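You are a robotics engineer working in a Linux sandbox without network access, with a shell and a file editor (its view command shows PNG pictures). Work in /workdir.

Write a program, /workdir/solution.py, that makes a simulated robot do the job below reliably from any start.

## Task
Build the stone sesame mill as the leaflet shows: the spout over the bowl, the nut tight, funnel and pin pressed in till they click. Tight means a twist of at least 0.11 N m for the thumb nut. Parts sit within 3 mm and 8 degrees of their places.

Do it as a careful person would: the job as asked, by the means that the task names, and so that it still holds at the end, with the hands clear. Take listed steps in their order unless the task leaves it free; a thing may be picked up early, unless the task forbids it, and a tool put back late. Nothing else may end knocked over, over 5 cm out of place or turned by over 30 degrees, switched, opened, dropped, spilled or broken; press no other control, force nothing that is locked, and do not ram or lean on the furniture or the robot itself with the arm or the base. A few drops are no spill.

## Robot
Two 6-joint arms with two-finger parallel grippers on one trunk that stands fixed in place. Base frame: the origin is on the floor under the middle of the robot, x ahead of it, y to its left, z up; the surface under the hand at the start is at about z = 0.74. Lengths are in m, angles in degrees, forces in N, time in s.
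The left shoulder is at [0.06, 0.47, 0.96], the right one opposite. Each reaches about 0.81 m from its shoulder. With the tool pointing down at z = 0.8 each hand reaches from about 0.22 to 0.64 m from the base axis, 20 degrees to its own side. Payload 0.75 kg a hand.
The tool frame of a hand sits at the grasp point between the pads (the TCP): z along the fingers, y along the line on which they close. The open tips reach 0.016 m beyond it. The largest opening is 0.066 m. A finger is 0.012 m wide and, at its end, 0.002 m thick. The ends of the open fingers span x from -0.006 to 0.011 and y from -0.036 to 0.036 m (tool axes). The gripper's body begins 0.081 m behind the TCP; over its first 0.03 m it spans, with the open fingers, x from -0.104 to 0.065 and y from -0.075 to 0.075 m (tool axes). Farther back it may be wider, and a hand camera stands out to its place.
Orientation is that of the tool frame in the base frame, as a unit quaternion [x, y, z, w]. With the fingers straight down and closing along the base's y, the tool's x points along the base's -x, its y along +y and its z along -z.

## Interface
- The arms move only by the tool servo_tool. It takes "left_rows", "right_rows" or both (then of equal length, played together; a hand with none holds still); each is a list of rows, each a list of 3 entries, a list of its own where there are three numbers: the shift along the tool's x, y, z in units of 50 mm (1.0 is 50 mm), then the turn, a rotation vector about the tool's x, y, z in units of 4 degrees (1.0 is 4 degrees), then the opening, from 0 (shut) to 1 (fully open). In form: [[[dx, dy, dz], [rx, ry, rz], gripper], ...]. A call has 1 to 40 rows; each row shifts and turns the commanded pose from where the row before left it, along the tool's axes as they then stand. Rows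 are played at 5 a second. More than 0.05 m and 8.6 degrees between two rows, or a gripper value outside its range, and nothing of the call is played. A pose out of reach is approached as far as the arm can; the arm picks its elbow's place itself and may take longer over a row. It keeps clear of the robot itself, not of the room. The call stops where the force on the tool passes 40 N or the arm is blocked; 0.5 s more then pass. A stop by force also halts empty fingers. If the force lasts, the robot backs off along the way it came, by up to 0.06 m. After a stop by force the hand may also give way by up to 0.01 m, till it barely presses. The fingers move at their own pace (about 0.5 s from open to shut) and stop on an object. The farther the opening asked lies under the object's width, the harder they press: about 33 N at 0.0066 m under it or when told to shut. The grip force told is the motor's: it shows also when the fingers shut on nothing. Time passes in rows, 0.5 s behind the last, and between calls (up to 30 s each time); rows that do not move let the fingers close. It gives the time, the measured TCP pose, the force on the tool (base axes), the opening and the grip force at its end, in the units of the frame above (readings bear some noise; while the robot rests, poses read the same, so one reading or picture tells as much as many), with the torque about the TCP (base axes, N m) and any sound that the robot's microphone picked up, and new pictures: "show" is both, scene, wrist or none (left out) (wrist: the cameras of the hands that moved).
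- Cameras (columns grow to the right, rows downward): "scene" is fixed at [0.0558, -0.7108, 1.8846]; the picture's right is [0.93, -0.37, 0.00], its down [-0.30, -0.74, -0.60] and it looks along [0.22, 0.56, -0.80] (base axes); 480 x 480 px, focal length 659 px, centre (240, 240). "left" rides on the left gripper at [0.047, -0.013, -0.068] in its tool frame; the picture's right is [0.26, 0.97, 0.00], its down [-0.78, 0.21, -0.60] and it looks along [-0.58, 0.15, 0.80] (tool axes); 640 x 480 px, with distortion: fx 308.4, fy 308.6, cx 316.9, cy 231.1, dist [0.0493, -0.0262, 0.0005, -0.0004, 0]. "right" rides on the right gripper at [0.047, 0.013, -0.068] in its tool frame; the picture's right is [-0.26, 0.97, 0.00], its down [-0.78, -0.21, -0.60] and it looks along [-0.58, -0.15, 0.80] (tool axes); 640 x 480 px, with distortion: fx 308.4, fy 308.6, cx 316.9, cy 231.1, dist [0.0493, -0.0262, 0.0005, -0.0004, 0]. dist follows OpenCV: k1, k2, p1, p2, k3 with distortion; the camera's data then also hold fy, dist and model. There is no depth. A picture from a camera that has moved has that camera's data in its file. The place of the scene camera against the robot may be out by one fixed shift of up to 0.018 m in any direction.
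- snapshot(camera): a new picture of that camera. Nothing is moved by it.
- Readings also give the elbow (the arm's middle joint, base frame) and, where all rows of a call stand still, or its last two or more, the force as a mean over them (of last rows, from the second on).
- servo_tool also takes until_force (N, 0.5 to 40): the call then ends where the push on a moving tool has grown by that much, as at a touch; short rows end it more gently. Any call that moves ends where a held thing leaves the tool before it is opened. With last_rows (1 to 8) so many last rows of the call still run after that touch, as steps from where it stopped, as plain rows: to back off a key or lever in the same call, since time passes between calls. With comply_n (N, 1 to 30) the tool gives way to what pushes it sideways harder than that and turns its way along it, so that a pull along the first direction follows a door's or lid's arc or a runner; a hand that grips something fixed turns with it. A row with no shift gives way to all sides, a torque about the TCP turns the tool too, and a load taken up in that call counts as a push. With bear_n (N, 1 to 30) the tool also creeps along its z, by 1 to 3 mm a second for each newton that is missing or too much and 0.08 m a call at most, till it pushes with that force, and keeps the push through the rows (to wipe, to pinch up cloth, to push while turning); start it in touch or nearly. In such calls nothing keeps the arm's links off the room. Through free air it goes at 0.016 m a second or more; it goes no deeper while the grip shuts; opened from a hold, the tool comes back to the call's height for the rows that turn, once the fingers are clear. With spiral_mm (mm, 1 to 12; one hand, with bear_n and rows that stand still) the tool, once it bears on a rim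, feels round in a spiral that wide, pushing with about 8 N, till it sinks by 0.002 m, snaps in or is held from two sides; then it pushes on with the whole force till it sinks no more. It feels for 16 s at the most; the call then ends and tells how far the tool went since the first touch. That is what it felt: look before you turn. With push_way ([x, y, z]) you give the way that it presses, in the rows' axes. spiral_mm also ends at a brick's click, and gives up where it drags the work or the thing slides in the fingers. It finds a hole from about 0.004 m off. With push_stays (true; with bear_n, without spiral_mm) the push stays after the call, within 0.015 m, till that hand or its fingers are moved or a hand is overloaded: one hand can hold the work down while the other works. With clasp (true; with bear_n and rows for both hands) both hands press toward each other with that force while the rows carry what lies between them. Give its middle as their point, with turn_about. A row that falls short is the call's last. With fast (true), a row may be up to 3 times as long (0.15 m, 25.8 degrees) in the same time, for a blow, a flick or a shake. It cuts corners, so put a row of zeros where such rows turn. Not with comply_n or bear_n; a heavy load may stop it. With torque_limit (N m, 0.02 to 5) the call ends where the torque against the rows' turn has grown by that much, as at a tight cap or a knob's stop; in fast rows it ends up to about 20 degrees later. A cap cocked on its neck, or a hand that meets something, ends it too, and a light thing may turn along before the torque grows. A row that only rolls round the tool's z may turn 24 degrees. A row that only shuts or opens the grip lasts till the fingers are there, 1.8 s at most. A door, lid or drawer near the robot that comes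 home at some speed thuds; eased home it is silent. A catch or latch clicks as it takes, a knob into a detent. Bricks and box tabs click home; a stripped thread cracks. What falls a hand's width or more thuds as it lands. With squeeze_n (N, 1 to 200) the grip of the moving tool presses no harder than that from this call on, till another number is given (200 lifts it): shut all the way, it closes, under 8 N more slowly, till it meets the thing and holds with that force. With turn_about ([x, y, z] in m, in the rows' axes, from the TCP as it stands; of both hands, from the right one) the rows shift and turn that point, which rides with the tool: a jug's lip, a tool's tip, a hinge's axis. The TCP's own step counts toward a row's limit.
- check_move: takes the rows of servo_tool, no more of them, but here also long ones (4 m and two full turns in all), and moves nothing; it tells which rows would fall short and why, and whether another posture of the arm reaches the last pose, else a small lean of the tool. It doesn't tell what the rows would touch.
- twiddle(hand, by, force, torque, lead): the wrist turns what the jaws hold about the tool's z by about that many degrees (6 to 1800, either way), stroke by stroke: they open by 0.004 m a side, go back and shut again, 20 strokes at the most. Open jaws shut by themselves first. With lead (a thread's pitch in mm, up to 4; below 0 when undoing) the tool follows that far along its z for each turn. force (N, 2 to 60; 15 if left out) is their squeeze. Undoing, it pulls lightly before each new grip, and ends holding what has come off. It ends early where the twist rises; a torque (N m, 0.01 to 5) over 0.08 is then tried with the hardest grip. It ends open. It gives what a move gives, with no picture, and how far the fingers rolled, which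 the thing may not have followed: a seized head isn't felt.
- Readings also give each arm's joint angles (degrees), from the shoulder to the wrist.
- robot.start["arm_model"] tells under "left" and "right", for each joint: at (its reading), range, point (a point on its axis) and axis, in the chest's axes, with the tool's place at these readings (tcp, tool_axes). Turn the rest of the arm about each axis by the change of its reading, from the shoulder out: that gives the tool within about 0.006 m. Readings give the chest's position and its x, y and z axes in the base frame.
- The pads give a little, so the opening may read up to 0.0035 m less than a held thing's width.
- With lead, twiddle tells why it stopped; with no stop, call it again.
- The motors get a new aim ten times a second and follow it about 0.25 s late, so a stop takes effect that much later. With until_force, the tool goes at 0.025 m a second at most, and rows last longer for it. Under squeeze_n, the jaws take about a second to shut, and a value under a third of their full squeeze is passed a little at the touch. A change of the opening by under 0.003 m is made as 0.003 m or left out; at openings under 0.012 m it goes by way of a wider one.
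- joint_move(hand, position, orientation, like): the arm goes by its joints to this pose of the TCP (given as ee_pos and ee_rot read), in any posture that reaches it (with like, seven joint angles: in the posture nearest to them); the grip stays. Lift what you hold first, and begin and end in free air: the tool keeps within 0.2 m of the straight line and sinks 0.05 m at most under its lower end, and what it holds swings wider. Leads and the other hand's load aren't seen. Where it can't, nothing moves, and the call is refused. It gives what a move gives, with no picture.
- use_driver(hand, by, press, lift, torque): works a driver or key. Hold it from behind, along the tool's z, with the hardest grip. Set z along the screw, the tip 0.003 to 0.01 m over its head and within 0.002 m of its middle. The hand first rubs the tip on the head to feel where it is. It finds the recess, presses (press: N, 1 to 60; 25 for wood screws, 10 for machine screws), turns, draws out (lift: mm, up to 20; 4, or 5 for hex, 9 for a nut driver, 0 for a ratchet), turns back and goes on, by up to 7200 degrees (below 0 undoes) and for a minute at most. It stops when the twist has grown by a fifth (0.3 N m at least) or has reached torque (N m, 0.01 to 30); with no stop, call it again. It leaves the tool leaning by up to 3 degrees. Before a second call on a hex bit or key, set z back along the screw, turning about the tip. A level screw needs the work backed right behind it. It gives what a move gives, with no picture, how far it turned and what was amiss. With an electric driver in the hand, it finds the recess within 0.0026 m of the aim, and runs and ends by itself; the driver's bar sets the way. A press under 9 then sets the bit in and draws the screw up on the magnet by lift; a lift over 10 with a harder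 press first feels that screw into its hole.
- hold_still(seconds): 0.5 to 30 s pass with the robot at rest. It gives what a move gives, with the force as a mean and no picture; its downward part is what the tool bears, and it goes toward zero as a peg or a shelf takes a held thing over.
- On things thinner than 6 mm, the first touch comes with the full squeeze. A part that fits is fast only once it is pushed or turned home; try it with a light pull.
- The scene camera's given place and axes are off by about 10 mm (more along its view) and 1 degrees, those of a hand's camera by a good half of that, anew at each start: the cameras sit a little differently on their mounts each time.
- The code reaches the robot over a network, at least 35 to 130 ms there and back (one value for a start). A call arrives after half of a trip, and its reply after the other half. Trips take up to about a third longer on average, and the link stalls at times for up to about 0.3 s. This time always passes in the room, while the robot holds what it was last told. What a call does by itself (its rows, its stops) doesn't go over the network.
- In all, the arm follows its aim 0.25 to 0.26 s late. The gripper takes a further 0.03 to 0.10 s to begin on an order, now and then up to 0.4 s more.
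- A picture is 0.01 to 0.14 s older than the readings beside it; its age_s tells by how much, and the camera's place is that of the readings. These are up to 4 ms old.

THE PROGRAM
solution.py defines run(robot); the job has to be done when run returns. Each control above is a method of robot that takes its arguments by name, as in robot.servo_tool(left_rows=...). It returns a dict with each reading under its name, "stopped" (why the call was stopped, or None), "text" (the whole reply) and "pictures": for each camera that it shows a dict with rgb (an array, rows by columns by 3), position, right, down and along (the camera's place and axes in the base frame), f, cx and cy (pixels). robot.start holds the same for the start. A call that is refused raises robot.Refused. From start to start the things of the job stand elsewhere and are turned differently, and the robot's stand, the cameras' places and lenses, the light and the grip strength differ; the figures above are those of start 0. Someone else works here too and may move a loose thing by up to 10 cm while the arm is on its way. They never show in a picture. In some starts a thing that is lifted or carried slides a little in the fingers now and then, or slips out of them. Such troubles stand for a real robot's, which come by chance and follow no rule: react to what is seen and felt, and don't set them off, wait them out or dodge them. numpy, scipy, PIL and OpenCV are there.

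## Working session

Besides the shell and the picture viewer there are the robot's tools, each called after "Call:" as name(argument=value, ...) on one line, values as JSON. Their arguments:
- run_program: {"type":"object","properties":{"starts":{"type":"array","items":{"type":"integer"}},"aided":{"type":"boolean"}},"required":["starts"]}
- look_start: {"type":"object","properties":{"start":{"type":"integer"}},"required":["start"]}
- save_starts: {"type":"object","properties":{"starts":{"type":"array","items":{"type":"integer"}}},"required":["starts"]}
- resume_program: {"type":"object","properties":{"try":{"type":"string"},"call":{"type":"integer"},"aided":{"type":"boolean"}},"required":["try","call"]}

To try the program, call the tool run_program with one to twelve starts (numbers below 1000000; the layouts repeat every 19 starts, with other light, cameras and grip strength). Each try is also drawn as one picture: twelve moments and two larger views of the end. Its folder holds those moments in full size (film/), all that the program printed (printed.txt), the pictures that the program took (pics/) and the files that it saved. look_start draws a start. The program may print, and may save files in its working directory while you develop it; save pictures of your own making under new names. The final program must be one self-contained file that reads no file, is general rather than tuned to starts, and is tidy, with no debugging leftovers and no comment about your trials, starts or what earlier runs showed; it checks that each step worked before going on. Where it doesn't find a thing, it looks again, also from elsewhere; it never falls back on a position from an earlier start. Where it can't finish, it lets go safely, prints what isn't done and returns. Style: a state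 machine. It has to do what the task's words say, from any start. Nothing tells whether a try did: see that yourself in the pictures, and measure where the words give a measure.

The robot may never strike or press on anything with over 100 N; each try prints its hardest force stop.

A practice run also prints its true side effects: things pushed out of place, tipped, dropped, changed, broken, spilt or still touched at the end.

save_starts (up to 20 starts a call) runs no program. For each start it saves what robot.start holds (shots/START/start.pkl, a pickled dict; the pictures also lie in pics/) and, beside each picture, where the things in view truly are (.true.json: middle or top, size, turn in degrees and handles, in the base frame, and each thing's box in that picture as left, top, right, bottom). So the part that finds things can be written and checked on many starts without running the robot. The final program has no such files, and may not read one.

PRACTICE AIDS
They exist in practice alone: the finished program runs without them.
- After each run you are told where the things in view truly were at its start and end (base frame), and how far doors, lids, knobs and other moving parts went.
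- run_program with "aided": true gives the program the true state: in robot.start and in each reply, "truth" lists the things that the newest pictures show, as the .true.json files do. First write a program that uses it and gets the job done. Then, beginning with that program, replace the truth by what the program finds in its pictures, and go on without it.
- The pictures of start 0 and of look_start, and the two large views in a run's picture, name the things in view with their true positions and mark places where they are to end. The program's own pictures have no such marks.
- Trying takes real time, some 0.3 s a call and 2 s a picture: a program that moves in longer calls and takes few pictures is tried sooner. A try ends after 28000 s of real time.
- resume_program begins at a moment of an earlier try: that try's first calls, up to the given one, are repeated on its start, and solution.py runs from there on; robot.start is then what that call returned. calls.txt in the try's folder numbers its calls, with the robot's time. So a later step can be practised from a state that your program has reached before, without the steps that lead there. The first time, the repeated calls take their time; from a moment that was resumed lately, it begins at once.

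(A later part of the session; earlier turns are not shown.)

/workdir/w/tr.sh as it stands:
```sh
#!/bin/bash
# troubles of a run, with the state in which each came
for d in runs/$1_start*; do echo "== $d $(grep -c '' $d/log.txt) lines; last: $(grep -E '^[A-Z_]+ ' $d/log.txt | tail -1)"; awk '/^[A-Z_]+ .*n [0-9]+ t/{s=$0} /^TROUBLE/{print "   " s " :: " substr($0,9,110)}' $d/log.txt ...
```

Call:
run_program(starts=[104,105,106,107,108,109,110,111,112,113,114,115], aided=true)

```text
start 104: the program ran to its end; ended at 1604 s after 857 calls; force stops 0; side effects: none; picture: runs/042_start104/film.png
truly, at the start (base frame, m): mill base middle [0.453, 0.017, 0.826], turned -83.0 degrees; sesame bowl middle [0.292, -0.456, 0.757], turned -136.0 degrees; catch pan middle [0.348, 0.329, 0.756], turned -93.0 degrees; furrowed millstone middle [0.543, 0.427, 0.766], turned 142.0 degrees; runner stone middle [0.472, 0.249, 0.769], turned -93.0 degrees; brass collar middle [0.35, -0.351, 0.754], turned 80.0 degrees; wooden grip middle [0.399, -0.327, 0.771], turned 13.0 degrees; thumb nut middle [0.296, -0.355, 0.756], turned 122.0 degrees; copper funnel middle [0.517, -0.158, 0.76], turned -93.0 degrees; handle pin middle [0.389, -0.247, 0.756], turned 90.0 degrees; mill fittings board middle [0.405, -0.265, 0.751], turned -90.0 degrees; millstone board middle [0.399, 0.315, 0.744], turned -93.0 degrees; sesame mill leaflet middle [0.716, -0.045, 0.873], turned -94.0 degrees
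truly, at the end (base frame, m): mill base middle [0.453, 0.017, 0.826], turned -83.0 degrees; sesame bowl middle [0.462, -0.059, 0.779], turned 134.0 degrees; catch pan middle [0.451, 0.038, 0.814], turned -83.0 degrees; furrowed millstone middle [0.449, 0.052, 0.838], turned 96.0 degrees; runner stone middle [0.449, 0.052, 0.865], turned -82.0 degrees; brass collar middle [0.449, 0.052, 0.892], turned 158.0 degrees; wooden grip middle [0.455, 0.018, 0.899], turned -13.0 degrees; thumb nut middle [0.449, 0.052, 0.907], turned 79.0 degrees; copper funnel middle [0.444, 0.088, 0.882], turned 96.0 degrees; handle pin middle [0.454, 0.017, 0.888], turned -70.0 degrees; millstone board middle [0.399, 0.315, 0.744], turned -93.0 degrees; mill fittings board middle [0.405, -0.265, 0.751], turned -90.0 degrees; blue tea bowl middle [0.373, -0.688, 0.763], turned -90.0 degrees

start 105: the program ran to its end; ended at 1159 s after 626 calls; force stops 0; side effects: none; picture: runs/042_start105/film.png
truly, at the start (base frame, m): mill base middle [0.404, 0.015, 0.826], turned 175.0 degrees; sesame bowl middle [0.318, 0.157, 0.757], turned 61.0 degrees; catch pan middle [0.326, 0.379, 0.756], turned -82.0 degrees; furrowed millstone middle [0.471, 0.5, 0.766], turned 122.0 degrees; runner stone middle [0.499, 0.311, 0.769], turned -82.0 degrees; brass collar middle [0.484, -0.232, 0.754], turned -165.0 degrees; wooden grip middle [0.39, -0.293, 0.771], turned 26.0 degrees; thumb nut middle [0.277, -0.355, 0.751], turned -108.0 degrees; copper funnel middle [0.491, -0.312, 0.76], turned 53.0 degrees; handle pin middle [0.367, -0.256, 0.756], turned -4.0 degrees; mill fittings board middle [0.394, -0.217, 0.751], turned -89.0 degrees; millstone board middle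 [0.414, 0.362, 0.744], turned -82.0 degrees
truly, at the end (base frame, m): mill base middle [0.404, 0.015, 0.826], turned 175.0 degrees; sesame bowl middle [0.329, 0.023, 0.779], turned 63.0 degrees; catch pan middle [0.425, 0.013, 0.814], turned 175.0 degrees; furrowed millstone middle [0.439, 0.012, 0.838], turned 81.0 degrees; runner stone middle [0.439, 0.012, 0.865], turned 176.0 degrees; brass collar middle [0.439, 0.012, 0.892], turned 150.0 degrees; wooden grip middle [0.404, 0.016, 0.899], turned -14.0 degrees; thumb nut middle [0.439, 0.012, 0.907], turned 8.0 degrees; copper funnel middle [0.475, 0.009, 0.882], turned 88.0 degrees; handle pin middle [0.403, 0.015, 0.888], turned -164.0 degrees; millstone board middle [0.415, 0.362, 0.744], turned -82.0 degrees; mill fittings board middle [0.394, -0.217, 0.751], turned -89.0 degrees; blue tea bowl middle [0.373, -0.638, 0.763], turned -90.0 degrees

start 106: the program ran to its end; ended at 1206 s after 630 calls; force stops 0; side effects: none; picture: runs/042_start106/film.png
truly, at the start (base frame, m): mill base middle [0.426, -0.008, 0.826], turned -164.0 degrees; sesame bowl middle [0.337, -0.176, 0.765], turned 47.0 degrees; catch pan middle [0.393, 0.289, 0.756], turned 104.0 degrees; furrowed millstone middle [0.579, 0.32, 0.766], turned -100.0 degrees; runner stone middle [0.542, 0.199, 0.769], turned -96.0 degrees; brass collar middle [0.559, -0.18, 0.754], turned 95.0 degrees; wooden grip middle [0.485, -0.347, 0.771], turned -90.0 degrees; thumb nut middle [0.337, -0.306, 0.756], turned 6.0 degrees; copper funnel middle [0.559, -0.376, 0.76], turned 131.0 degrees; handle pin middle [0.418, -0.224, 0.756], turned 172.0 degrees; mill fittings board middle [0.455, -0.265, 0.751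], turned -90.0 degrees; millstone board middle [0.473, 0.269, 0.744], turned -96.0 degrees; sesame mill leaflet middle [0.734, -0.018, 0.873], turned -90.0 degrees
truly, at the end (base frame, m): mill base middle [0.426, -0.008, 0.826], turned -164.0 degrees; sesame bowl middle [0.354, -0.029, 0.779], turned 51.0 degrees; catch pan middle [0.447, -0.002, 0.814], turned -164.0 degrees; furrowed millstone middle [0.459, 0.002, 0.838], turned -163.0 degrees; runner stone middle [0.46, 0.002, 0.865], turned -163.0 degrees; brass collar middle [0.46, 0.003, 0.892], turned 71.0 degrees; wooden grip middle [0.426, -0.008, 0.899], turned -108.0 degrees; thumb nut middle [0.46, 0.002, 0.907], turned 129.0 degrees; copper funnel middle [0.494, 0.013, 0.882], turned 115.0 degrees; handle pin middle [0.425, -0.008, 0.888], turned -171.0 degrees; mill fittings board middle [0.454, -0.265, 0.751], turned -90.0 degrees; millstone board middle [0.473, 0.269, 0.744], turned -96.0 degrees; blue tea bowl middle [0.423, -0.688, 0.763], turned -90.0 degrees

start 107: the program ran to its end; ended at 1278 s after 681 calls; force stops 0; side effects: none; picture: runs/042_start107/film.png
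truly, at the start (base frame, m): mill base middle [0.477, 0.052, 0.826], turned -89.0 degrees; sesame bowl middle [0.324, 0.019, 0.757], turned -104.0 degrees; catch pan middle [0.4, 0.365, 0.756], turned -100.0 degrees; furrowed millstone middle [0.586, 0.396, 0.766], turned -45.0 degrees; runner stone middle [0.514, 0.271, 0.769], turned -100.0 degrees; brass collar middle [0.358, -0.391, 0.746], turned -106.0 degrees; wooden grip middle [0.456, -0.288, 0.771], turned 35.0 degrees; thumb nut middle [0.299, -0.094, 0.748], turned -122.0 degrees; copper funnel middle [0.607, -0.231, 0.756], turned -96.0 degrees; handle pin middle [0.418, -0.154, 0.756], turned 119.0 degrees; mill fittings board middle [0.455, -0.215, 0.751], turned -90.0 degrees; millstone board middle [0.45, 0.345, 0.744], turned -100.0 degrees
truly, at the end (base frame, m): mill base middle [0.477, 0.052, 0.826], turned -89.0 degrees; sesame bowl middle [0.478, -0.023, 0.779], turned -47.0 degrees; catch pan middle [0.477, 0.073, 0.814], turned -89.0 degrees; furrowed millstone middle [0.476, 0.088, 0.838], turned -89.0 degrees; runner stone middle [0.476, 0.088, 0.865], turned -89.0 degrees; brass collar middle [0.476, 0.088, 0.892], turned 41.0 degrees; wooden grip middle [0.477, 0.052, 0.899], turned 16.0 degrees; thumb nut middle [0.476, 0.087, 0.907], turned -90.0 degrees; copper funnel middle [0.476, 0.124, 0.882], turned -160.0 degrees; handle pin middle [0.477, 0.052, 0.888], turned -148.0 degrees; millstone board middle [0.45, 0.345, 0.744], turned -100.0 degrees; mill fittings board middle [0.455, -0.215, 0.751], turned -90.0 degrees

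start 108: the program ran to its end; ended at 1268 s after 667 calls; force stops 0; side effects: none; picture: runs/042_start108/film.png
truly, at the start (base frame, m): mill base middle [0.498, 0.057, 0.826], turned -86.0 degrees; sesame bowl middle [0.385, -0.387, 0.757], turned -101.0 degrees; catch pan middle [0.453, 0.376, 0.756], turned -95.0 degrees; furrowed millstone middle [0.645, 0.425, 0.766], turned 119.0 degrees; runner stone middle [0.574, 0.291, 0.769], turned -95.0 degrees; brass collar middle [0.544, -0.096, 0.754], turned 79.0 degrees; wooden grip middle [0.494, -0.294, 0.771], turned -158.0 degrees; thumb nut middle [0.478, -0.406, 0.748], turned 147.0 degrees; copper funnel middle [0.426, -0.238, 0.76], turned -156.0 degrees; handle pin middle [0.494, -0.181, 0.756], turned -57.0 degrees; mill fittings board middle [0.505, -0.215, 0.751], turned -90.0 degrees; millstone board middle [0.504, 0.36, 0.744], turned -95.0 degrees
truly, at the end (base frame, m): mill base middle [0.498, 0.057, 0.826], turned -86.0 degrees; sesame bowl middle [0.503, -0.018, 0.779], turned -122.0 degrees; catch pan middle [0.497, 0.078, 0.814], turned -86.0 degrees; furrowed millstone middle [0.495, 0.092, 0.838], turned 97.0 degrees; runner stone middle [0.495, 0.092, 0.865], turned -85.0 degrees; brass collar middle [0.496, 0.092, 0.892], turned 55.0 degrees; wooden grip middle [0.498, 0.057, 0.899], turned -161.0 degrees; thumb nut middle [0.495, 0.092, 0.907], turned 150.0 degrees; copper funnel middle [0.492, 0.128, 0.882], turned -10.0 degrees; handle pin middle [0.498, 0.056, 0.888], turned 172.0 degrees; millstone board middle [0.504, 0.36, 0.744], turned -95.0 degrees; mill fittings board middle [0.505, -0.215, 0.751], turned -90.0 degrees

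start 109: the program ran to its end; ended at 1370 s after 753 calls; force stops 0; side effects: none; picture: runs/042_start109/film.png
truly, at the start (base frame, m): mill base middle [0.441, 0.077, 0.826], turned -168.0 degrees; sesame bowl middle [0.326, -0.329, 0.765], turned -43.0 degrees; catch pan middle [0.386, 0.355, 0.756], turned -89.0 degrees; furrowed millstone middle [0.57, 0.417, 0.766], turned -80.0 degrees; runner stone middle [0.515, 0.284, 0.769], turned -89.0 degrees; brass collar middle [0.29, -0.14, 0.75], turned 51.0 degrees; wooden grip middle [0.487, -0.292, 0.771], turned 35.0 degrees; thumb nut middle [0.431, -0.13, 0.756], turned -155.0 degrees; copper funnel middle [0.468, -0.408, 0.752], turned -46.0 degrees; handle pin middle [0.463, -0.191, 0.756], turned 53.0 degrees; millstone board middle [0.438, 0.345, 0.744], turned -89.0 degrees; mill fittings board middle [0.437, -0.222, 0.751], turned -88.0 degrees; sesame mill leaflet middle [0.759, 0.013, 0.873], turned -100.0 degrees
truly, at the end (base frame, m): mill base middle [0.441, 0.077, 0.826], turned -168.0 degrees; sesame bowl middle [0.369, 0.061, 0.779], turned 71.0 degrees; catch pan middle [0.461, 0.082, 0.814], turned -169.0 degrees; furrowed millstone middle [0.475, 0.084, 0.838], turned -165.0 degrees; runner stone middle [0.475, 0.085, 0.865], turned -169.0 degrees; brass collar middle [0.475, 0.085, 0.892], turned -85.0 degrees; wooden grip middle [0.439, 0.077, 0.899], turned -15.0 degrees; thumb nut middle [0.475, 0.084, 0.907], turned 140.0 degrees; copper funnel middle [0.51, 0.091, 0.882], turned -6.0 degrees; handle pin middle [0.439, 0.077, 0.888], turned -172.0 degrees; millstone board middle [0.438, 0.345, 0.744], turned -89.0 degrees; mill fittings board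 middle [0.437, -0.222, 0.751], turned -88.0 degrees; blue tea bowl middle [0.423, -0.638, 0.763], turned -90.0 degrees

start 110: the program ran to its end; ended at 1344 s after 672 calls; force stops 0; side effects: none; picture: runs/042_start110/film.png
truly, at the start (base frame, m): mill base middle [0.496, -0.047, 0.826], turned -89.0 degrees; sesame bowl middle [0.407, -0.534, 0.757], turned -129.0 degrees; catch pan middle [0.359, 0.211, 0.756], turned 102.0 degrees; furrowed millstone middle [0.45, 0.43, 0.764], turned 127.0 degrees; runner stone middle [0.536, 0.283, 0.769], turned -87.0 degrees; brass collar middle [0.326, -0.314, 0.754], turned 50.0 degrees; wooden grip middle [0.424, -0.395, 0.771], turned -164.0 degrees; thumb nut middle [0.561, -0.197, 0.756], turned -101.0 degrees; copper funnel middle [0.573, -0.369, 0.76], turned -87.0 degrees; handle pin middle [0.473, -0.357, 0.756], turned -152.0 degrees; millstone board middle [0.434, 0.278, 0.744], turned -85.0 degrees; mill fittings board middle [0.455, -0.315, 0.751], turned -90.0 degrees
truly, at the end (base frame, m): mill base middle [0.403, -0.027, 0.826], turned -91.0 degrees; sesame bowl middle [0.402, -0.102, 0.779], turned -55.0 degrees; catch pan middle [0.403, -0.007, 0.814], turned -91.0 degrees; furrowed millstone middle [0.404, 0.008, 0.838], turned 90.0 degrees; runner stone middle [0.403, 0.008, 0.865], turned -91.0 degrees; brass collar middle [0.403, 0.008, 0.892], turned 174.0 degrees; wooden grip middle [0.404, -0.027, 0.899], turned -141.0 degrees; thumb nut middle [0.403, 0.008, 0.907], turned -167.0 degrees; copper funnel middle [0.404, 0.044, 0.882], turned -166.0 degrees; handle pin middle [0.404, -0.027, 0.888], turned -159.0 degrees; mill fittings board middle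 [0.455, -0.315, 0.751], turned -90.0 degrees; millstone board middle [0.434, 0.278, 0.744], turned -85.0 degrees

start 111: the program ran to its end; ended at 1282 s after 680 calls; force stops 0; side effects: none; picture: runs/042_start111/film.png
truly, at the start (base frame, m): mill base middle [0.456, 0.057, 0.826], turned -91.0 degrees; sesame bowl middle [0.385, -0.414, 0.757], turned -145.0 degrees; catch pan middle [0.399, 0.395, 0.756], turned -94.0 degrees; furrowed millstone middle [0.571, 0.496, 0.766], turned -54.0 degrees; runner stone middle [0.54, 0.299, 0.769], turned -14.0 degrees; brass collar middle [0.56, -0.348, 0.751], turned 174.0 degrees; wooden grip middle [0.485, -0.297, 0.771], turned -90.0 degrees; thumb nut middle [0.612, -0.04, 0.748], turned -116.0 degrees; copper funnel middle [0.625, 0.031, 0.752], turned -107.0 degrees; handle pin middle [0.42, -0.27, 0.756], turned 117.0 degrees; mill fittings board middle [0.455, -0.215, 0.751], turned -90.0 degrees; millstone board middle [0.45, 0.38, 0.744], turned -94.0 degrees; sesame mill leaflet middle [0.765, 0.018, 0.873], turned -90.0 degrees
truly, at the end (base frame, m): mill base middle [0.456, 0.057, 0.826], turned -91.0 degrees; sesame bowl middle [0.454, -0.02, 0.779], turned -29.0 degrees; catch pan middle [0.457, 0.078, 0.814], turned -91.0 degrees; furrowed millstone middle [0.457, 0.092, 0.838], turned -93.0 degrees; runner stone middle [0.456, 0.092, 0.865], turned -91.0 degrees; brass collar middle [0.457, 0.092, 0.892], turned -69.0 degrees; wooden grip middle [0.456, 0.057, 0.899], turned -97.0 degrees; thumb nut middle [0.457, 0.092, 0.907], turned -129.0 degrees; copper funnel middle [0.457, 0.128, 0.882], turned -30.0 degrees; handle pin middle [0.456, 0.056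, 0.888], turned 156.0 degrees; millstone board middle [0.45, 0.38, 0.744], turned -94.0 degrees; mill fittings board middle [0.455, -0.215, 0.751], turned -90.0 degrees

start 112: the program ran to its end; ended at 1505 s after 818 calls; force stops 0; side effects: none; picture: runs/042_start112/film.png
truly, at the start (base frame, m): mill base middle [0.449, 0.056, 0.826], turned 169.0 degrees; sesame bowl middle [0.571, -0.169, 0.765], turned -138.0 degrees; catch pan middle [0.352, 0.382, 0.756], turned -93.0 degrees; furrowed millstone middle [0.59, 0.437, 0.765], turned 102.0 degrees; runner stone middle [0.547, 0.305, 0.769], turned 87.0 degrees; brass collar middle [0.56, -0.346, 0.752], turned 69.0 degrees; wooden grip middle [0.466, -0.308, 0.771], turned 126.0 degrees; thumb nut middle [0.325, -0.38, 0.748], turned 171.0 degrees; copper funnel middle [0.5, -0.401, 0.752], turned -158.0 degrees; handle pin middle [0.457, -0.21, 0.756], turned -78.0 degrees; millstone board middle [0.447, 0.384, 0.744], turned -89.0 degrees; mill fittings board middle [0.455, -0.215, 0.751], turned -90.0 degrees
truly, at the end (base frame, m): mill base middle [0.449, 0.056, 0.826], turned 169.0 degrees; sesame bowl middle [0.376, 0.069, 0.779], turned -86.0 degrees; catch pan middle [0.47, 0.052, 0.814], turned 169.0 degrees; furrowed millstone middle [0.484, 0.049, 0.838], turned 82.0 degrees; runner stone middle [0.483, 0.049, 0.865], turned 172.0 degrees; brass collar middle [0.484, 0.05, 0.892], turned 175.0 degrees; wooden grip middle [0.449, 0.055, 0.899], turned 102.0 degrees; thumb nut middle [0.483, 0.049, 0.907], turned -75.0 degrees; copper funnel middle [0.519, 0.045, 0.882], turned 102.0 degrees; handle pin middle [0.448, 0.054, 0.888], turned 160.0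 degrees; millstone board middle [0.447, 0.384, 0.744], turned -89.0 degrees; mill fittings board middle [0.455, -0.215, 0.751], turned -90.0 degrees

start 113: the program ran to its end; ended at 1312 s after 689 calls; force stops 0; side effects: none; picture: runs/042_start113/film.png
truly, at the start (base frame, m): mill base middle [0.506, -0.049, 0.826], turned -85.0 degrees; sesame bowl middle [0.358, -0.041, 0.757], turned 140.0 degrees; catch pan middle [0.393, 0.271, 0.756], turned -86.0 degrees; furrowed millstone middle [0.584, 0.382, 0.765], turned -88.0 degrees; runner stone middle [0.556, 0.208, 0.769], turned -1.0 degrees; brass collar middle [0.349, -0.517, 0.746], turned 124.0 degrees; wooden grip middle [0.485, -0.397, 0.771], turned -90.0 degrees; thumb nut middle [0.505, -0.223, 0.756], turned -157.0 degrees; copper funnel middle [0.529, -0.476, 0.752], turned -87.0 degrees; handle pin middle [0.491, -0.354, 0.756], turned -169.0 degrees; millstone board middle [0.446, 0.263, 0.744], turned -86.0 degrees; mill fittings board middle [0.455, -0.315, 0.751], turned -90.0 degrees
truly, at the end (base frame, m): mill base middle [0.506, -0.049, 0.826], turned -85.0 degrees; sesame bowl middle [0.512, -0.123, 0.779], turned -137.0 degrees; catch pan middle [0.504, -0.028, 0.814], turned -84.0 degrees; furrowed millstone middle [0.503, -0.014, 0.838], turned -88.0 degrees; runner stone middle [0.503, -0.014, 0.865], turned -85.0 degrees; brass collar middle [0.503, -0.014, 0.892], turned -72.0 degrees; wooden grip middle [0.507, -0.05, 0.899], turned -89.0 degrees; thumb nut middle [0.503, -0.014, 0.907], turned 161.0 degrees; copper funnel middle [0.5, 0.022, 0.882], turned -159.0 degrees; handle pin middle [0.506, -0.05, 0.888], turned -126.0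 degrees; mill fittings board middle [0.455, -0.315, 0.751], turned -90.0 degrees; millstone board middle [0.446, 0.263, 0.744], turned -86.0 degrees

start 114: the program ran to its end; ended at 1339 s after 716 calls; force stops 0; side effects: none; picture: runs/042_start114/film.png
truly, at the start (base frame, m): mill base middle [0.434, 0.055, 0.826], turned 173.0 degrees; sesame bowl middle [0.37, -0.089, 0.765], turned 14.0 degrees; catch pan middle [0.354, 0.315, 0.756], turned -83.0 degrees; furrowed millstone middle [0.513, 0.457, 0.765], turned -128.0 degrees; runner stone middle [0.54, 0.243, 0.769], turned 79.0 degrees; brass collar middle [0.296, -0.295, 0.754], turned 95.0 degrees; wooden grip middle [0.44, -0.283, 0.771], turned -93.0 degrees; thumb nut middle [0.466, -0.376, 0.748], turned 66.0 degrees; copper funnel middle [0.613, -0.072, 0.752], turned -142.0 degrees; handle pin middle [0.461, -0.153, 0.756], turned 61.0 degrees; mill fittings board middle [0.414, -0.2, 0.751], turned -93.0 degrees; millstone board middle [0.436, 0.316, 0.744], turned -89.0 degrees
truly, at the end (base frame, m): mill base middle [0.434, 0.055, 0.826], turned 174.0 degrees; sesame bowl middle [0.359, 0.063, 0.779], turned 100.0 degrees; catch pan middle [0.455, 0.053, 0.814], turned 175.0 degrees; furrowed millstone middle [0.469, 0.051, 0.838], turned -94.0 degrees; runner stone middle [0.469, 0.052, 0.865], turned 174.0 degrees; brass collar middle [0.469, 0.051, 0.892], turned -168.0 degrees; wooden grip middle [0.433, 0.055, 0.899], turned -128.0 degrees; thumb nut middle [0.469, 0.051, 0.907], turned -30.0 degrees; copper funnel middle [0.504, 0.048, 0.882], turned 137.0 degrees; handle pin middle [0.433, 0.055, 0.888], turned -32.0 degrees; millstone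 board middle [0.436, 0.316, 0.744], turned -89.0 degrees; mill fittings board middle [0.413, -0.2, 0.751], turned -93.0 degrees; blue tea bowl middle [0.423, -0.638, 0.763], turned -90.0 degrees

start 115: the program ran to its end; ended at 1525 s after 789 calls; force stops 0; side effects: none; picture: runs/042_start115/film.png
truly, at the start (base frame, m): mill base middle [0.512, -0.094, 0.826], turned -96.0 degrees; sesame bowl middle [0.583, -0.271, 0.765], turned 120.0 degrees; catch pan middle [0.413, 0.204, 0.756], turned 107.0 degrees; furrowed millstone middle [0.615, 0.358, 0.765], turned -82.0 degrees; runner stone middle [0.566, 0.158, 0.769], turned -86.0 degrees; brass collar middle [0.521, -0.591, 0.746], turned -111.0 degrees; wooden grip middle [0.489, -0.429, 0.771], turned 10.0 degrees; thumb nut middle [0.399, -0.543, 0.748], turned 174.0 degrees; copper funnel middle [0.499, -0.276, 0.76], turned 89.0 degrees; handle pin middle [0.535, -0.377, 0.776], turned -90.0 degrees; mill fittings board middle [0.505, -0.365, 0.751], turned -90.0 degrees; millstone board middle [0.486, 0.214, 0.744], turned -86.0 degrees
truly, at the end (base frame, m): mill base middle [0.567, -0.079, 0.826], turned -99.0 degrees; sesame bowl middle [0.554, -0.153, 0.779], turned 156.0 degrees; catch pan middle [0.57, -0.058, 0.814], turned -101.0 degrees; furrowed millstone middle [0.573, -0.044, 0.838], turned -96.0 degrees; runner stone middle [0.572, -0.044, 0.865], turned -98.0 degrees; brass collar middle [0.573, -0.044, 0.892], turned -93.0 degrees; wooden grip middle [0.567, -0.08, 0.899], turned 3.0 degrees; thumb nut middle [0.573, -0.044, 0.907], turned -75.0 degrees; copper funnel middle [0.577, -0.009, 0.882], turned 174.0 degrees; handle pin middle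 [0.567, -0.08, 0.888], turned -120.0 degrees; mill fittings board middle [0.505, -0.365, 0.751], turned -90.0 degrees; millstone board middle [0.486, 0.214, 0.744], turned -86.0 degrees
```

```bash
cd /workdir; bash w/tr.sh 042 10; cp -r src w/src_bak12
```

```text
== runs/042_start104 521 lines; last: FINISH  n 855 t 2199
   PICK catch pan n 98 t 354 :: the left arm was stopped: stopped in row 6 (left hand): the held thing left the tool; the commanded pose is no
   CARRY catch pan n 131 t 409 :: the left arm was stopped: stopped in row 8 (left hand): the held thing left the tool; the commanded pose is no
   PRESS funnel n 595 t 1620 :: the funnel doesn't click
== runs/042_start105 412 lines; last: FINISH  n 624 t 1523
== runs/042_start106 413 lines; last: FINISH  n 628 t 1652
== runs/042_start107 418 lines; last: FINISH  n 679 t 1789
== runs/042_start108 450 lines; last: FINISH  n 665 t 1727
== runs/042_start109 499 lines; last: FINISH  n 751 t 1894
== runs/042_start110 411 lines; last: FINISH  n 670 t 1732
   SURVEY  n 0 t 0 :: the base isn't where it was
== runs/042_start111 447 lines; last: FINISH  n 678 t 1768
== runs/042_start112 552 lines; last: FINISH  n 816 t 1986
== runs/042_start113 460 lines; last: FINISH  n 687 t 1784
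== runs/042_start114 476 lines; last: FINISH  n 714 t 1830
   PICK handle pin n 614 t 1605 :: the right arm was stopped: stopped in row 7 (right hand): the held thing left the tool; the commanded pose is 
== runs/042_start115 498 lines; last: FINISH  n 787 t 2050
   SURVEY  n 0 t 0 :: the base isn't where it was
   CARRY catch pan n 190 t 564 :: the right arm was stopped: stopped in row 12 (right hand): the held thing left the tool; the commanded pose is
```

```bash
cd /workdir; cat src/00_head.py src/10_geom.py src/20_arm.py src/30_view.py
```

```text
"""Builds the stone sesame mill.

Lengths are in metres and angles in degrees. Poses are in the robot's base frame
unless a name says otherwise.
"""
import copy
import itertools
import re
from collections import Counter, defaultdict
from contextlib import suppress
from dataclasses import dataclass, replace
from enum import Enum, auto
from functools import cached_property

import cv2
import numpy as np
from scipy import ndimage
from scipy.linalg import block_diag
from scipy.spatial.transform import Rotation

MM = 0.001
UP = np.array([0.0, 0.0, 1.0])


class Trouble(Exception):
    """A step did not go as planned; the state machine decides what follows."""


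class Stopped(Trouble):
    """The robot ended a move early."""


# ---------------------------------------------------------------- geometry

def unit(v):
    v = np.asarray(v, float)
    return v / np.maximum(np.linalg.norm(v, axis=-1, keepdims=True), 1e-12)


def turn(rotation_vector):
    return cv2.Rodrigues(np.radians(np.asarray(rotation_vector, float)))[0]


def turn_of(matrix):
    return Rotation.from_matrix(matrix).as_rotvec(degrees=True)


def about(axis, angle):
    i, j, matrix = (axis + 1) % 3, (axis + 2) % 3, np.zeros(np.shape(angle) + (3, 3))
    matrix[..., axis, axis] = 1
    matrix[..., i, i] = matrix[..., j, j] = np.cos(np.radians(angle))
    matrix[..., j, i] = np.sin(np.radians(angle))
    matrix[..., i, j] = -matrix[..., j, i]
    return matrix


def about_y(angle):
    return about(1, angle)


def about_z(angle):
    return about(2, angle)


def bearing(v):
    return np.degrees(np.arctan2(v[..., 1], v[..., 0]))


def wrapped(angle, period=360.0):
    return (angle + period / 2) % period - period / 2


def angle_between(a, b):
    return np.degrees(np.arccos(np.clip(unit(a) @ unit(b), -1, 1)))


def swing(a, b):
    """The shortest rotation that takes direction a to direction b."""
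    axis = np.cross(a, b)
    if np.linalg.norm(axis) < 1e-9:
        axis = np.cross(a, [0.6, 0.8, 0.0])
    return turn(unit(axis) * angle_between(a, b))


@dataclass(frozen=True)
class Pose:
    """One pose, or a stack of them."""
    p: np.ndarray
    R: np.ndarray

    def __matmul__(self, other):
        return Pose(self.p + (self.R @ other.p[..., None])[..., 0], self.R @ other.R)

    def __getitem__(self, index):
        return Pose(self.p[index], self.R[index])

    @property
    def axis(self):
        return self.R[..., 2]

    def inverse(self):
        return Pose(-self.R.T @ self.p, self.R.T)

    def place(self, points):
        return np.asarray(points, float) @ self.R.swapaxes(-1, -2) + (self.p[:, None] if self.p.ndim > 1 else self.p)

    def local(self, points):
        return (np.asarray(points, float) - self.p) @ self.R

    def moved(self, shift):
        return Pose(self.p + shift, self.R)

    def turned(self, rotation, pivot):
        return Pose(pivot + rotation @ (self.p - pivot), rotation @ self.R)

    def toward(self, other, share):
        return Pose(self.p + share * (other.p - self.p), turn(share * turn_of(other.R @ self.R.T)) @ self.R)


def upright(position, yaw=0.0):
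    return Pose(np.array(position, float), about_z(yaw))


def leaning(heading, lean):
    """Tool axes whose fingers lean from straight down toward a heading, the camera behind them."""
    return about_z(heading) @ about_y(180.0 - lean)


# ---------------------------------------------------------------- arm kinematics
# Joint vectors: waist, upper arm from upright, elbow bend, forearm roll, wrist pitch, wrist roll.

SHOULDER = {"left": np.array([0.06, 0.47, 0.96]), "right": np.array([0.06, -0.47, 0.96])}
UPPER_ARM, FOREARM, HAND = 0.3059, 0.3000, 0.1997
JOINT_LOW = np.array([-120.0, -70.0, 17.0, -160.0, 14.0, -168.0])
JOINT_HIGH = np.array([120.0, 78.0, 158.0, 160.0, 120.0, 168.0])


def forward(side, q):
    waist, lift, bend, roll, pitch, spin = q.T
    upper, lower = about_z(waist) @ about_y(lift), about_z(waist) @ about_y(lift + bend)
    tool = lower @ about_z(roll) @ about_y(pitch) @ about_z(spin)
    return Pose(SHOULDER[side] + UPPER_ARM * upper[..., 2] + FOREARM * lower[..., 2] + HAND * tool[..., 2], tool)


def inverse(side, pose):
    x, y, z = (pose.p - HAND * pose.axis - SHOULDER[side]).T
    bend = np.arccos(np.clip((x * x + y * y + z * z - UPPER_ARM ** 2 - FOREARM ** 2) / (2 * UPPER_ARM * FOREARM), -1, 1))
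    lift = np.arctan2(np.hypot(x, y), z) - np.arctan2(FOREARM * np.sin(bend), UPPER_ARM + FOREARM * np.cos(bend))
    waist = np.arctan2(y, x)
    rest = about_y(-np.degrees(lift + bend)) @ about_z(-np.degrees(waist)) @ pose.R
    return np.degrees([waist, lift, bend, np.arctan2(rest[..., 1, 2], rest[..., 0, 2]),
                       np.arccos(np.clip(rest[..., 2, 2], -1, 1)), np.arctan2(rest[..., 2, 1], -rest[..., 2, 0])]).T


def jacobian(side, q):
    """Shift (m) and turn (radians) of the tool for one radian of each joint, a row for each joint."""
    pose, nudged = forward(side, q), forward(side, q + np.degrees(1e-5) * np.eye(6))
    return np.c_[nudged.p - pose.p, np.radians(turn_of(nudged.R @ pose.R.T))] / 1e-5


def joint_margin(q):
    """Degrees to the nearest limit, singular wrist or stretched elbow."""
    return np.minimum(q - JOINT_LOW, JOINT_HIGH - q).min(-1)
# ---------------------------------------------------------------- one arm

FULL_OPENING = 0.066
CAMERA_PLACE = {"left": np.array([0.0475, -0.0126, -0.0678]), "right": np.array([0.0475, 0.0126, -0.0678])}
MIRROR = {"left": np.ones(6), "right": np.array([-1, 1, 1, -1, 1, -1])}
WRIST = np.array([0, 0, 0, 1, 1, 1])
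STIFFNESS = np.array([43.0, 265.0, 227.0, 42.0, 37.0, 10.4])  # N m per radian
FRICTION = np.array([0.13, 0.65, 0.28, 0.12, 0.12, 0.10])  # how far a joint trails its aim


def camera_axes(picture):
    axes = np.array([picture["right"], picture["down"], picture["along"]]).T
    return Rotation.from_matrix(axes).as_matrix()


class Arm:
    """Moves one arm in true coordinates, making up for its soft joints and their friction.

    `errors` holds six joint offsets, the camera's shift (mm) and turn on its mount, and the shoulder's
    shift (mm). `q` is the joint vector read and `goal` the one wanted; `aim` is the one commanded,
    which lies beyond it by the `sag` learnt so far and by the friction on each joint's `way`.
    """

    def __init__(self, robot, side):
        self.robot, self.side = robot, side
        self.errors, self.sag, self.way = np.zeros(15), np.zeros(6), np.zeros(6)
        self.opening, self.load, self.clicks, self.adrift, self.cast = FULL_OPENING, 0.0, 0, True, None
        self.read(robot.start)
        self.aim = self.goal = self.q
        picture, tool = robot.start["pictures"][side], forward(side, self.q)
        self.mount = Pose(CAMERA_PLACE[side], tool.R.T @ camera_axes(picture))
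        self.picture_shift = picture["position"] - tool.place(self.mount.p)

    def read(self, reply):
        """The joint readings tell the tool's turn best, the tool's reading its place."""
        self.reply = reply
        angles = np.array(reply[self.side + "_joint angles"])[[0, 1, 3, 4, 5, 6]] * MIRROR[self.side] * MIRROR["right"]
        self.q = inverse(self.side, Pose(np.array(reply[self.side + "_ee_pos"]), forward(self.side, angles).R))
        self.width = reply[self.side + "_gripper_width"]
        self.clicks += bool(re.search("heard:.*(snap|click)", reply["text"]))

    def tool_at(self, q, errors=None):
        errors = self.errors if errors is None else errors
        return forward(self.side, q + errors[:6]).moved(errors[12:] * MM)

    def camera_mount(self, errors=None):
        errors = self.errors if errors is None else errors
        return Pose(self.mount.p + errors[6:9] * MM, turn(errors[9:12]) @ self.mount.R)

    def joints_for(self, pose):
        return inverse(self.side, pose.moved(-self.errors[12:] * MM)) - self.errors[:6]

    @property
    def pose(self):
        return self.tool_at(self.q)

    @property
    def lag(self):
        """How far the tool is from where it is wanted."""
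        return self.pose.p - self.tool_at(self.goal).p

    def snapshot(self):
        return View(self, self.robot.snapshot(camera=self.side)["pictures"][self.side])

    def between(self, start, end):
        """Joint vectors on the straight way in joint space, close enough together to be rows."""
        for count in itertools.count(1):
            postures = np.linspace(start, end, count + 1)
            poses = forward(self.side, postures)
            turns = turn_of(poses.R[:-1].swapaxes(1, 2) @ poses.R[1:])
            if np.linalg.norm(np.diff(poses.p, axis=0), axis=1).max() < 0.048 and np.linalg.norm(turns, axis=1).max() < 8.3:
                return list(postures[1:])

    def send(self, aims, **options):
        poses = [forward(self.side, q) for q in [self.aim] + aims]
        steps = [a.inverse() @ b for a, b in zip(poses, poses[1:])]
        rows = [[(s.p / 0.05).tolist(), (turn_of(s.R) / 4).tolist(), self.opening / FULL_OPENING] for s in steps]
        self.read(self.robot.servo_tool(**{self.side + "_rows": rows}, **options))
        self.aim = self.q if self.reply["stopped"] else aims[-1]

    def play(self, aims, **options):
        """Sends joint aims as rows. Where they lead out of reach, the arm goes back the way it came."""
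        aims = [q for start, end in zip([self.aim] + aims, aims) for q in self.between(start, end)]
        for first in range(0, len(aims), 40):
            start, batch = self.aim, aims[first:first + 40]
            self.send(batch, **options)
            reason = self.reply["stopped"]
            if not reason and "out of reach" in self.reply["text"]:
                reason = "out of reach"
                self.send(batch[-2::-1] + [start])
            if reason:
                self.goal, self.adrift = self.q, True
                self.learn(1.0)
                raise Stopped(f"the {self.side} arm was stopped: {reason}")

    def give(self, q, push=0.0, twist=0.0):
        """How far the joints yield while the tool bears its load, pushes down (N) and twists about the vertical (N m)."""
        return np.degrees(jacobian(self.side, q) @ [0, 0, self.load - push, 0, 0, twist] / STIFFNESS)

    def follow(self, postures, rest=1, push=0.0, twist=0.0, **options):
        """Leads the joints through the postures, then rests for some rows."""
        aims, last = [], self.goal
        for q in postures:
            moving = np.abs(q - last) > 0.035
            self.way, last = np.where(moving, np.sign(q - last), self.way), np.where(moving, q, last)
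            aims.append(q + self.sag + self.way * FRICTION + self.give(q, push, twist))
        self.goal = postures[-1]
        self.play(aims + aims[-1:] * rest, **options)

    def learn(self, share=0.8):
        """Takes a share of what the joints miss their goal by as sag; only true in free air."""
        self.sag += share * (self.aim - self.q - self.way * FRICTION - self.give(self.goal) - self.sag)

    def glide(self, pose, step=0.008, **options):
        """Moves the tool on a straight line."""
        start = self.tool_at(self.goal)
        count = int(max(np.linalg.norm(pose.p - start.p) / step, np.linalg.norm(turn_of(pose.R @ start.R.T)) / 4)) + 1
        self.follow([self.joints_for(start.toward(pose, (k + 1) / count)) for k in range(count)], **options)

    def relax(self, pose):
        """Aims at a pose close to the present one without reversing the joints' friction."""
        self.goal = self.joints_for(pose)
        self.follow([self.goal])

    def come_down(self, pose, tolerance):
        """Lowers the tool to a pose in free air. Joints at rest stick, so the aim is corrected on the way."""
        for attempt in range(4):
            if attempt:
                self.glide(pose.moved(0.026 * UP), rest=0)
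            for height in (0.014, 0.0):
                self.glide(pose.moved(height * UP), step=0.004)
                self.learn(0.55)
                st(self, 'down %.0f' % (height * 1e3))  # DEV
            if np.hypot(*self.lag[:2]) < tolerance * (1 + attempt / 4) and abs(self.lag[2]) < (1.5 + attempt / 2 + self.load) * MM:
                return

    def grip(self, opening, squeeze=200.0):
        self.opening = float(np.clip(opening, 0.0, FULL_OPENING))
        self.play([self.aim] * 4, squeeze_n=squeeze)

    def anchor(self):
        """Makes the commanded pose known again after a stop has changed it."""
        pose, self.adrift = forward(self.side, self.aim), False
        with suppress(self.robot.Refused):
            self.read(self.robot.joint_move(hand=self.side, position=pose.p.tolist(),
                                            orientation=Rotation.from_matrix(pose.R).as_quat().tolist()))
            self.sag = np.zeros(6)


# ---------------------------------------------------------------- pictures

# Cross-sections of one finger in mm: tool z, least and greatest x, inner and outer y from the pad's face.
FINGER = np.array([[16.5, -2.5, 9, 0, 2.5], [0, -7, 13.5, 0.5, 10], [-20, -13, 19.5, 2, 22],
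                   [-40, -19, 26, 3, 42], [-50, -22, 31, 4, 52], [-62, -26, 30, 5, 52]])


def finger_corners(width, depths):
    """Corners of both fingers' cross-sections at the given tool z (mm): finger, depth, corner, xyz."""
    x0, x1, y0, y1 = (np.interp(-depths, -FINGER[:, 0], column) for column in FINGER[:, 1:].T)
    corners = [(x0, y0), (x1, y0), (x0, y1), (x1 - 0.1 * (y1 - y0), y1)]
    one = np.stack([np.c_[x, y, depths] for x, y in corners], 1) * MM + [0, width / 2, 0]
    return np.stack([one, one * [1, -1, 1]])


class View:
    """A hand camera's picture with the lens distortion removed, and where it was taken."""

    def __init__(self, arm, picture):
        self.arm, self.width = arm, arm.width
        self.K = np.array([[picture["f"], 0, picture["cx"] - 0.5], [0, picture["fy"], picture["cy"] - 0.5], [0, 0, 1]])
        maps = cv2.initUndistortRectifyMap(self.K, np.array(picture["dist"]), None, self.K,
                                           picture["rgb"].shape[1::-1], cv2.CV_32FC1)
        self.rgb = cv2.remap(np.ascontiguousarray(picture["rgb"]), *maps, cv2.INTER_CUBIC,
                             borderMode=cv2.BORDER_REPLICATE)
        given = Pose(picture["position"] - arm.picture_shift, camera_axes(picture))
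        self.q = inverse(arm.side, given @ arm.mount.inverse())

    @property
    def tool(self):
        return self.arm.tool_at(self.q)

    @property
    def camera(self):
        return self.tool @ self.arm.camera_mount()

    def pixels(self, in_camera):
        depth = np.maximum(in_camera[..., 2:], 0.005)
        return in_camera[..., :2] / depth * self.K.diagonal()[:2] + self.K[:2, 2]

    def project(self, points):
        return self.pixels(self.camera.local(points))

    def finger_mask(self, margin):
        mask = np.zeros(self.rgb.shape[:2], np.uint8)
        depths = np.linspace(FINGER[0, 0], FINGER[-1, 0], 17)
        for finger in self.pixels(self.arm.camera_mount().local(finger_corners(self.width, depths))):
            for near, far in zip(finger, finger[1:]):
                cv2.fillConvexPoly(mask, cv2.convexHull(np.round(np.vstack([near, far])).astype(np.int32)), 1)
        return cv2.dilate(mask, np.ones((2 * margin + 1,) * 2, np.uint8)) > 0

    @cached_property
    def clear(self):
        """Pixels that show the room rather than the fingers or the rim left by the lens correction."""
        return np.pad(~self.finger_mask(3)[8:-8, 10:-10], ((8, 8), (10, 10)))

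    @cached_property
    def features(self):
        """Rays at unit depth and descriptors of the surface marks in the picture."""
        grey = cv2.cvtColor(self.rgb, cv2.COLOR_RGB2GRAY).astype(np.float32)
        detail = grey - cv2.GaussianBlur(grey, (0, 0), 12)
        even = detail / (np.sqrt(cv2.GaussianBlur(detail ** 2, (0, 0), 12)) + 6)
        sift = cv2.SIFT_create(1200, contrastThreshold=0.025, enable_precise_upscale=True)
        free = np.pad(~self.finger_mask(22)[12:-12, 12:-12], 12).astype(np.uint8)
        spots, descriptors = sift.detectAndCompute(np.clip(128 + 50 * even, 0, 255).astype(np.uint8), free)
        if not spots:
            return np.zeros((0, 2)), None
        rays = (np.array([spot.pt for spot in spots]) - self.K[:2, 2]) / self.K.diagonal()[:2]
        return rays, np.sqrt(descriptors / descriptors.sum(1, keepdims=True))

    def shows(self, pixels, clouds=()):
        """Which pixels show the room, other than the things that these clouds of points outline."""
        clear = self.clear.astype(np.uint8) if len(clouds) else self.clear
        for cloud in clouds:
            cv2.fillConvexPoly(clear, cv2.convexHull(np.int32(np.clip(self.project(cloud), -9999, 9999))), 0)
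        column, row = np.moveaxis(np.clip(np.round(pixels), 0, np.array(self.rgb.shape[1::-1]) - 1).astype(int), -1, 0)
        return clear[row, column] > 0


def sample(image, pixels):
    """Bilinear samples of an image at an array of pixel positions with at least two leading axes."""
    flat = pixels.reshape(len(pixels), -1, 2).astype(np.float32)
    values = cv2.remap(image, flat, None, cv2.INTER_LINEAR, borderMode=cv2.BORDER_REPLICATE)
    return values.reshape(pixels.shape[:-1] + image.shape[2:])
```

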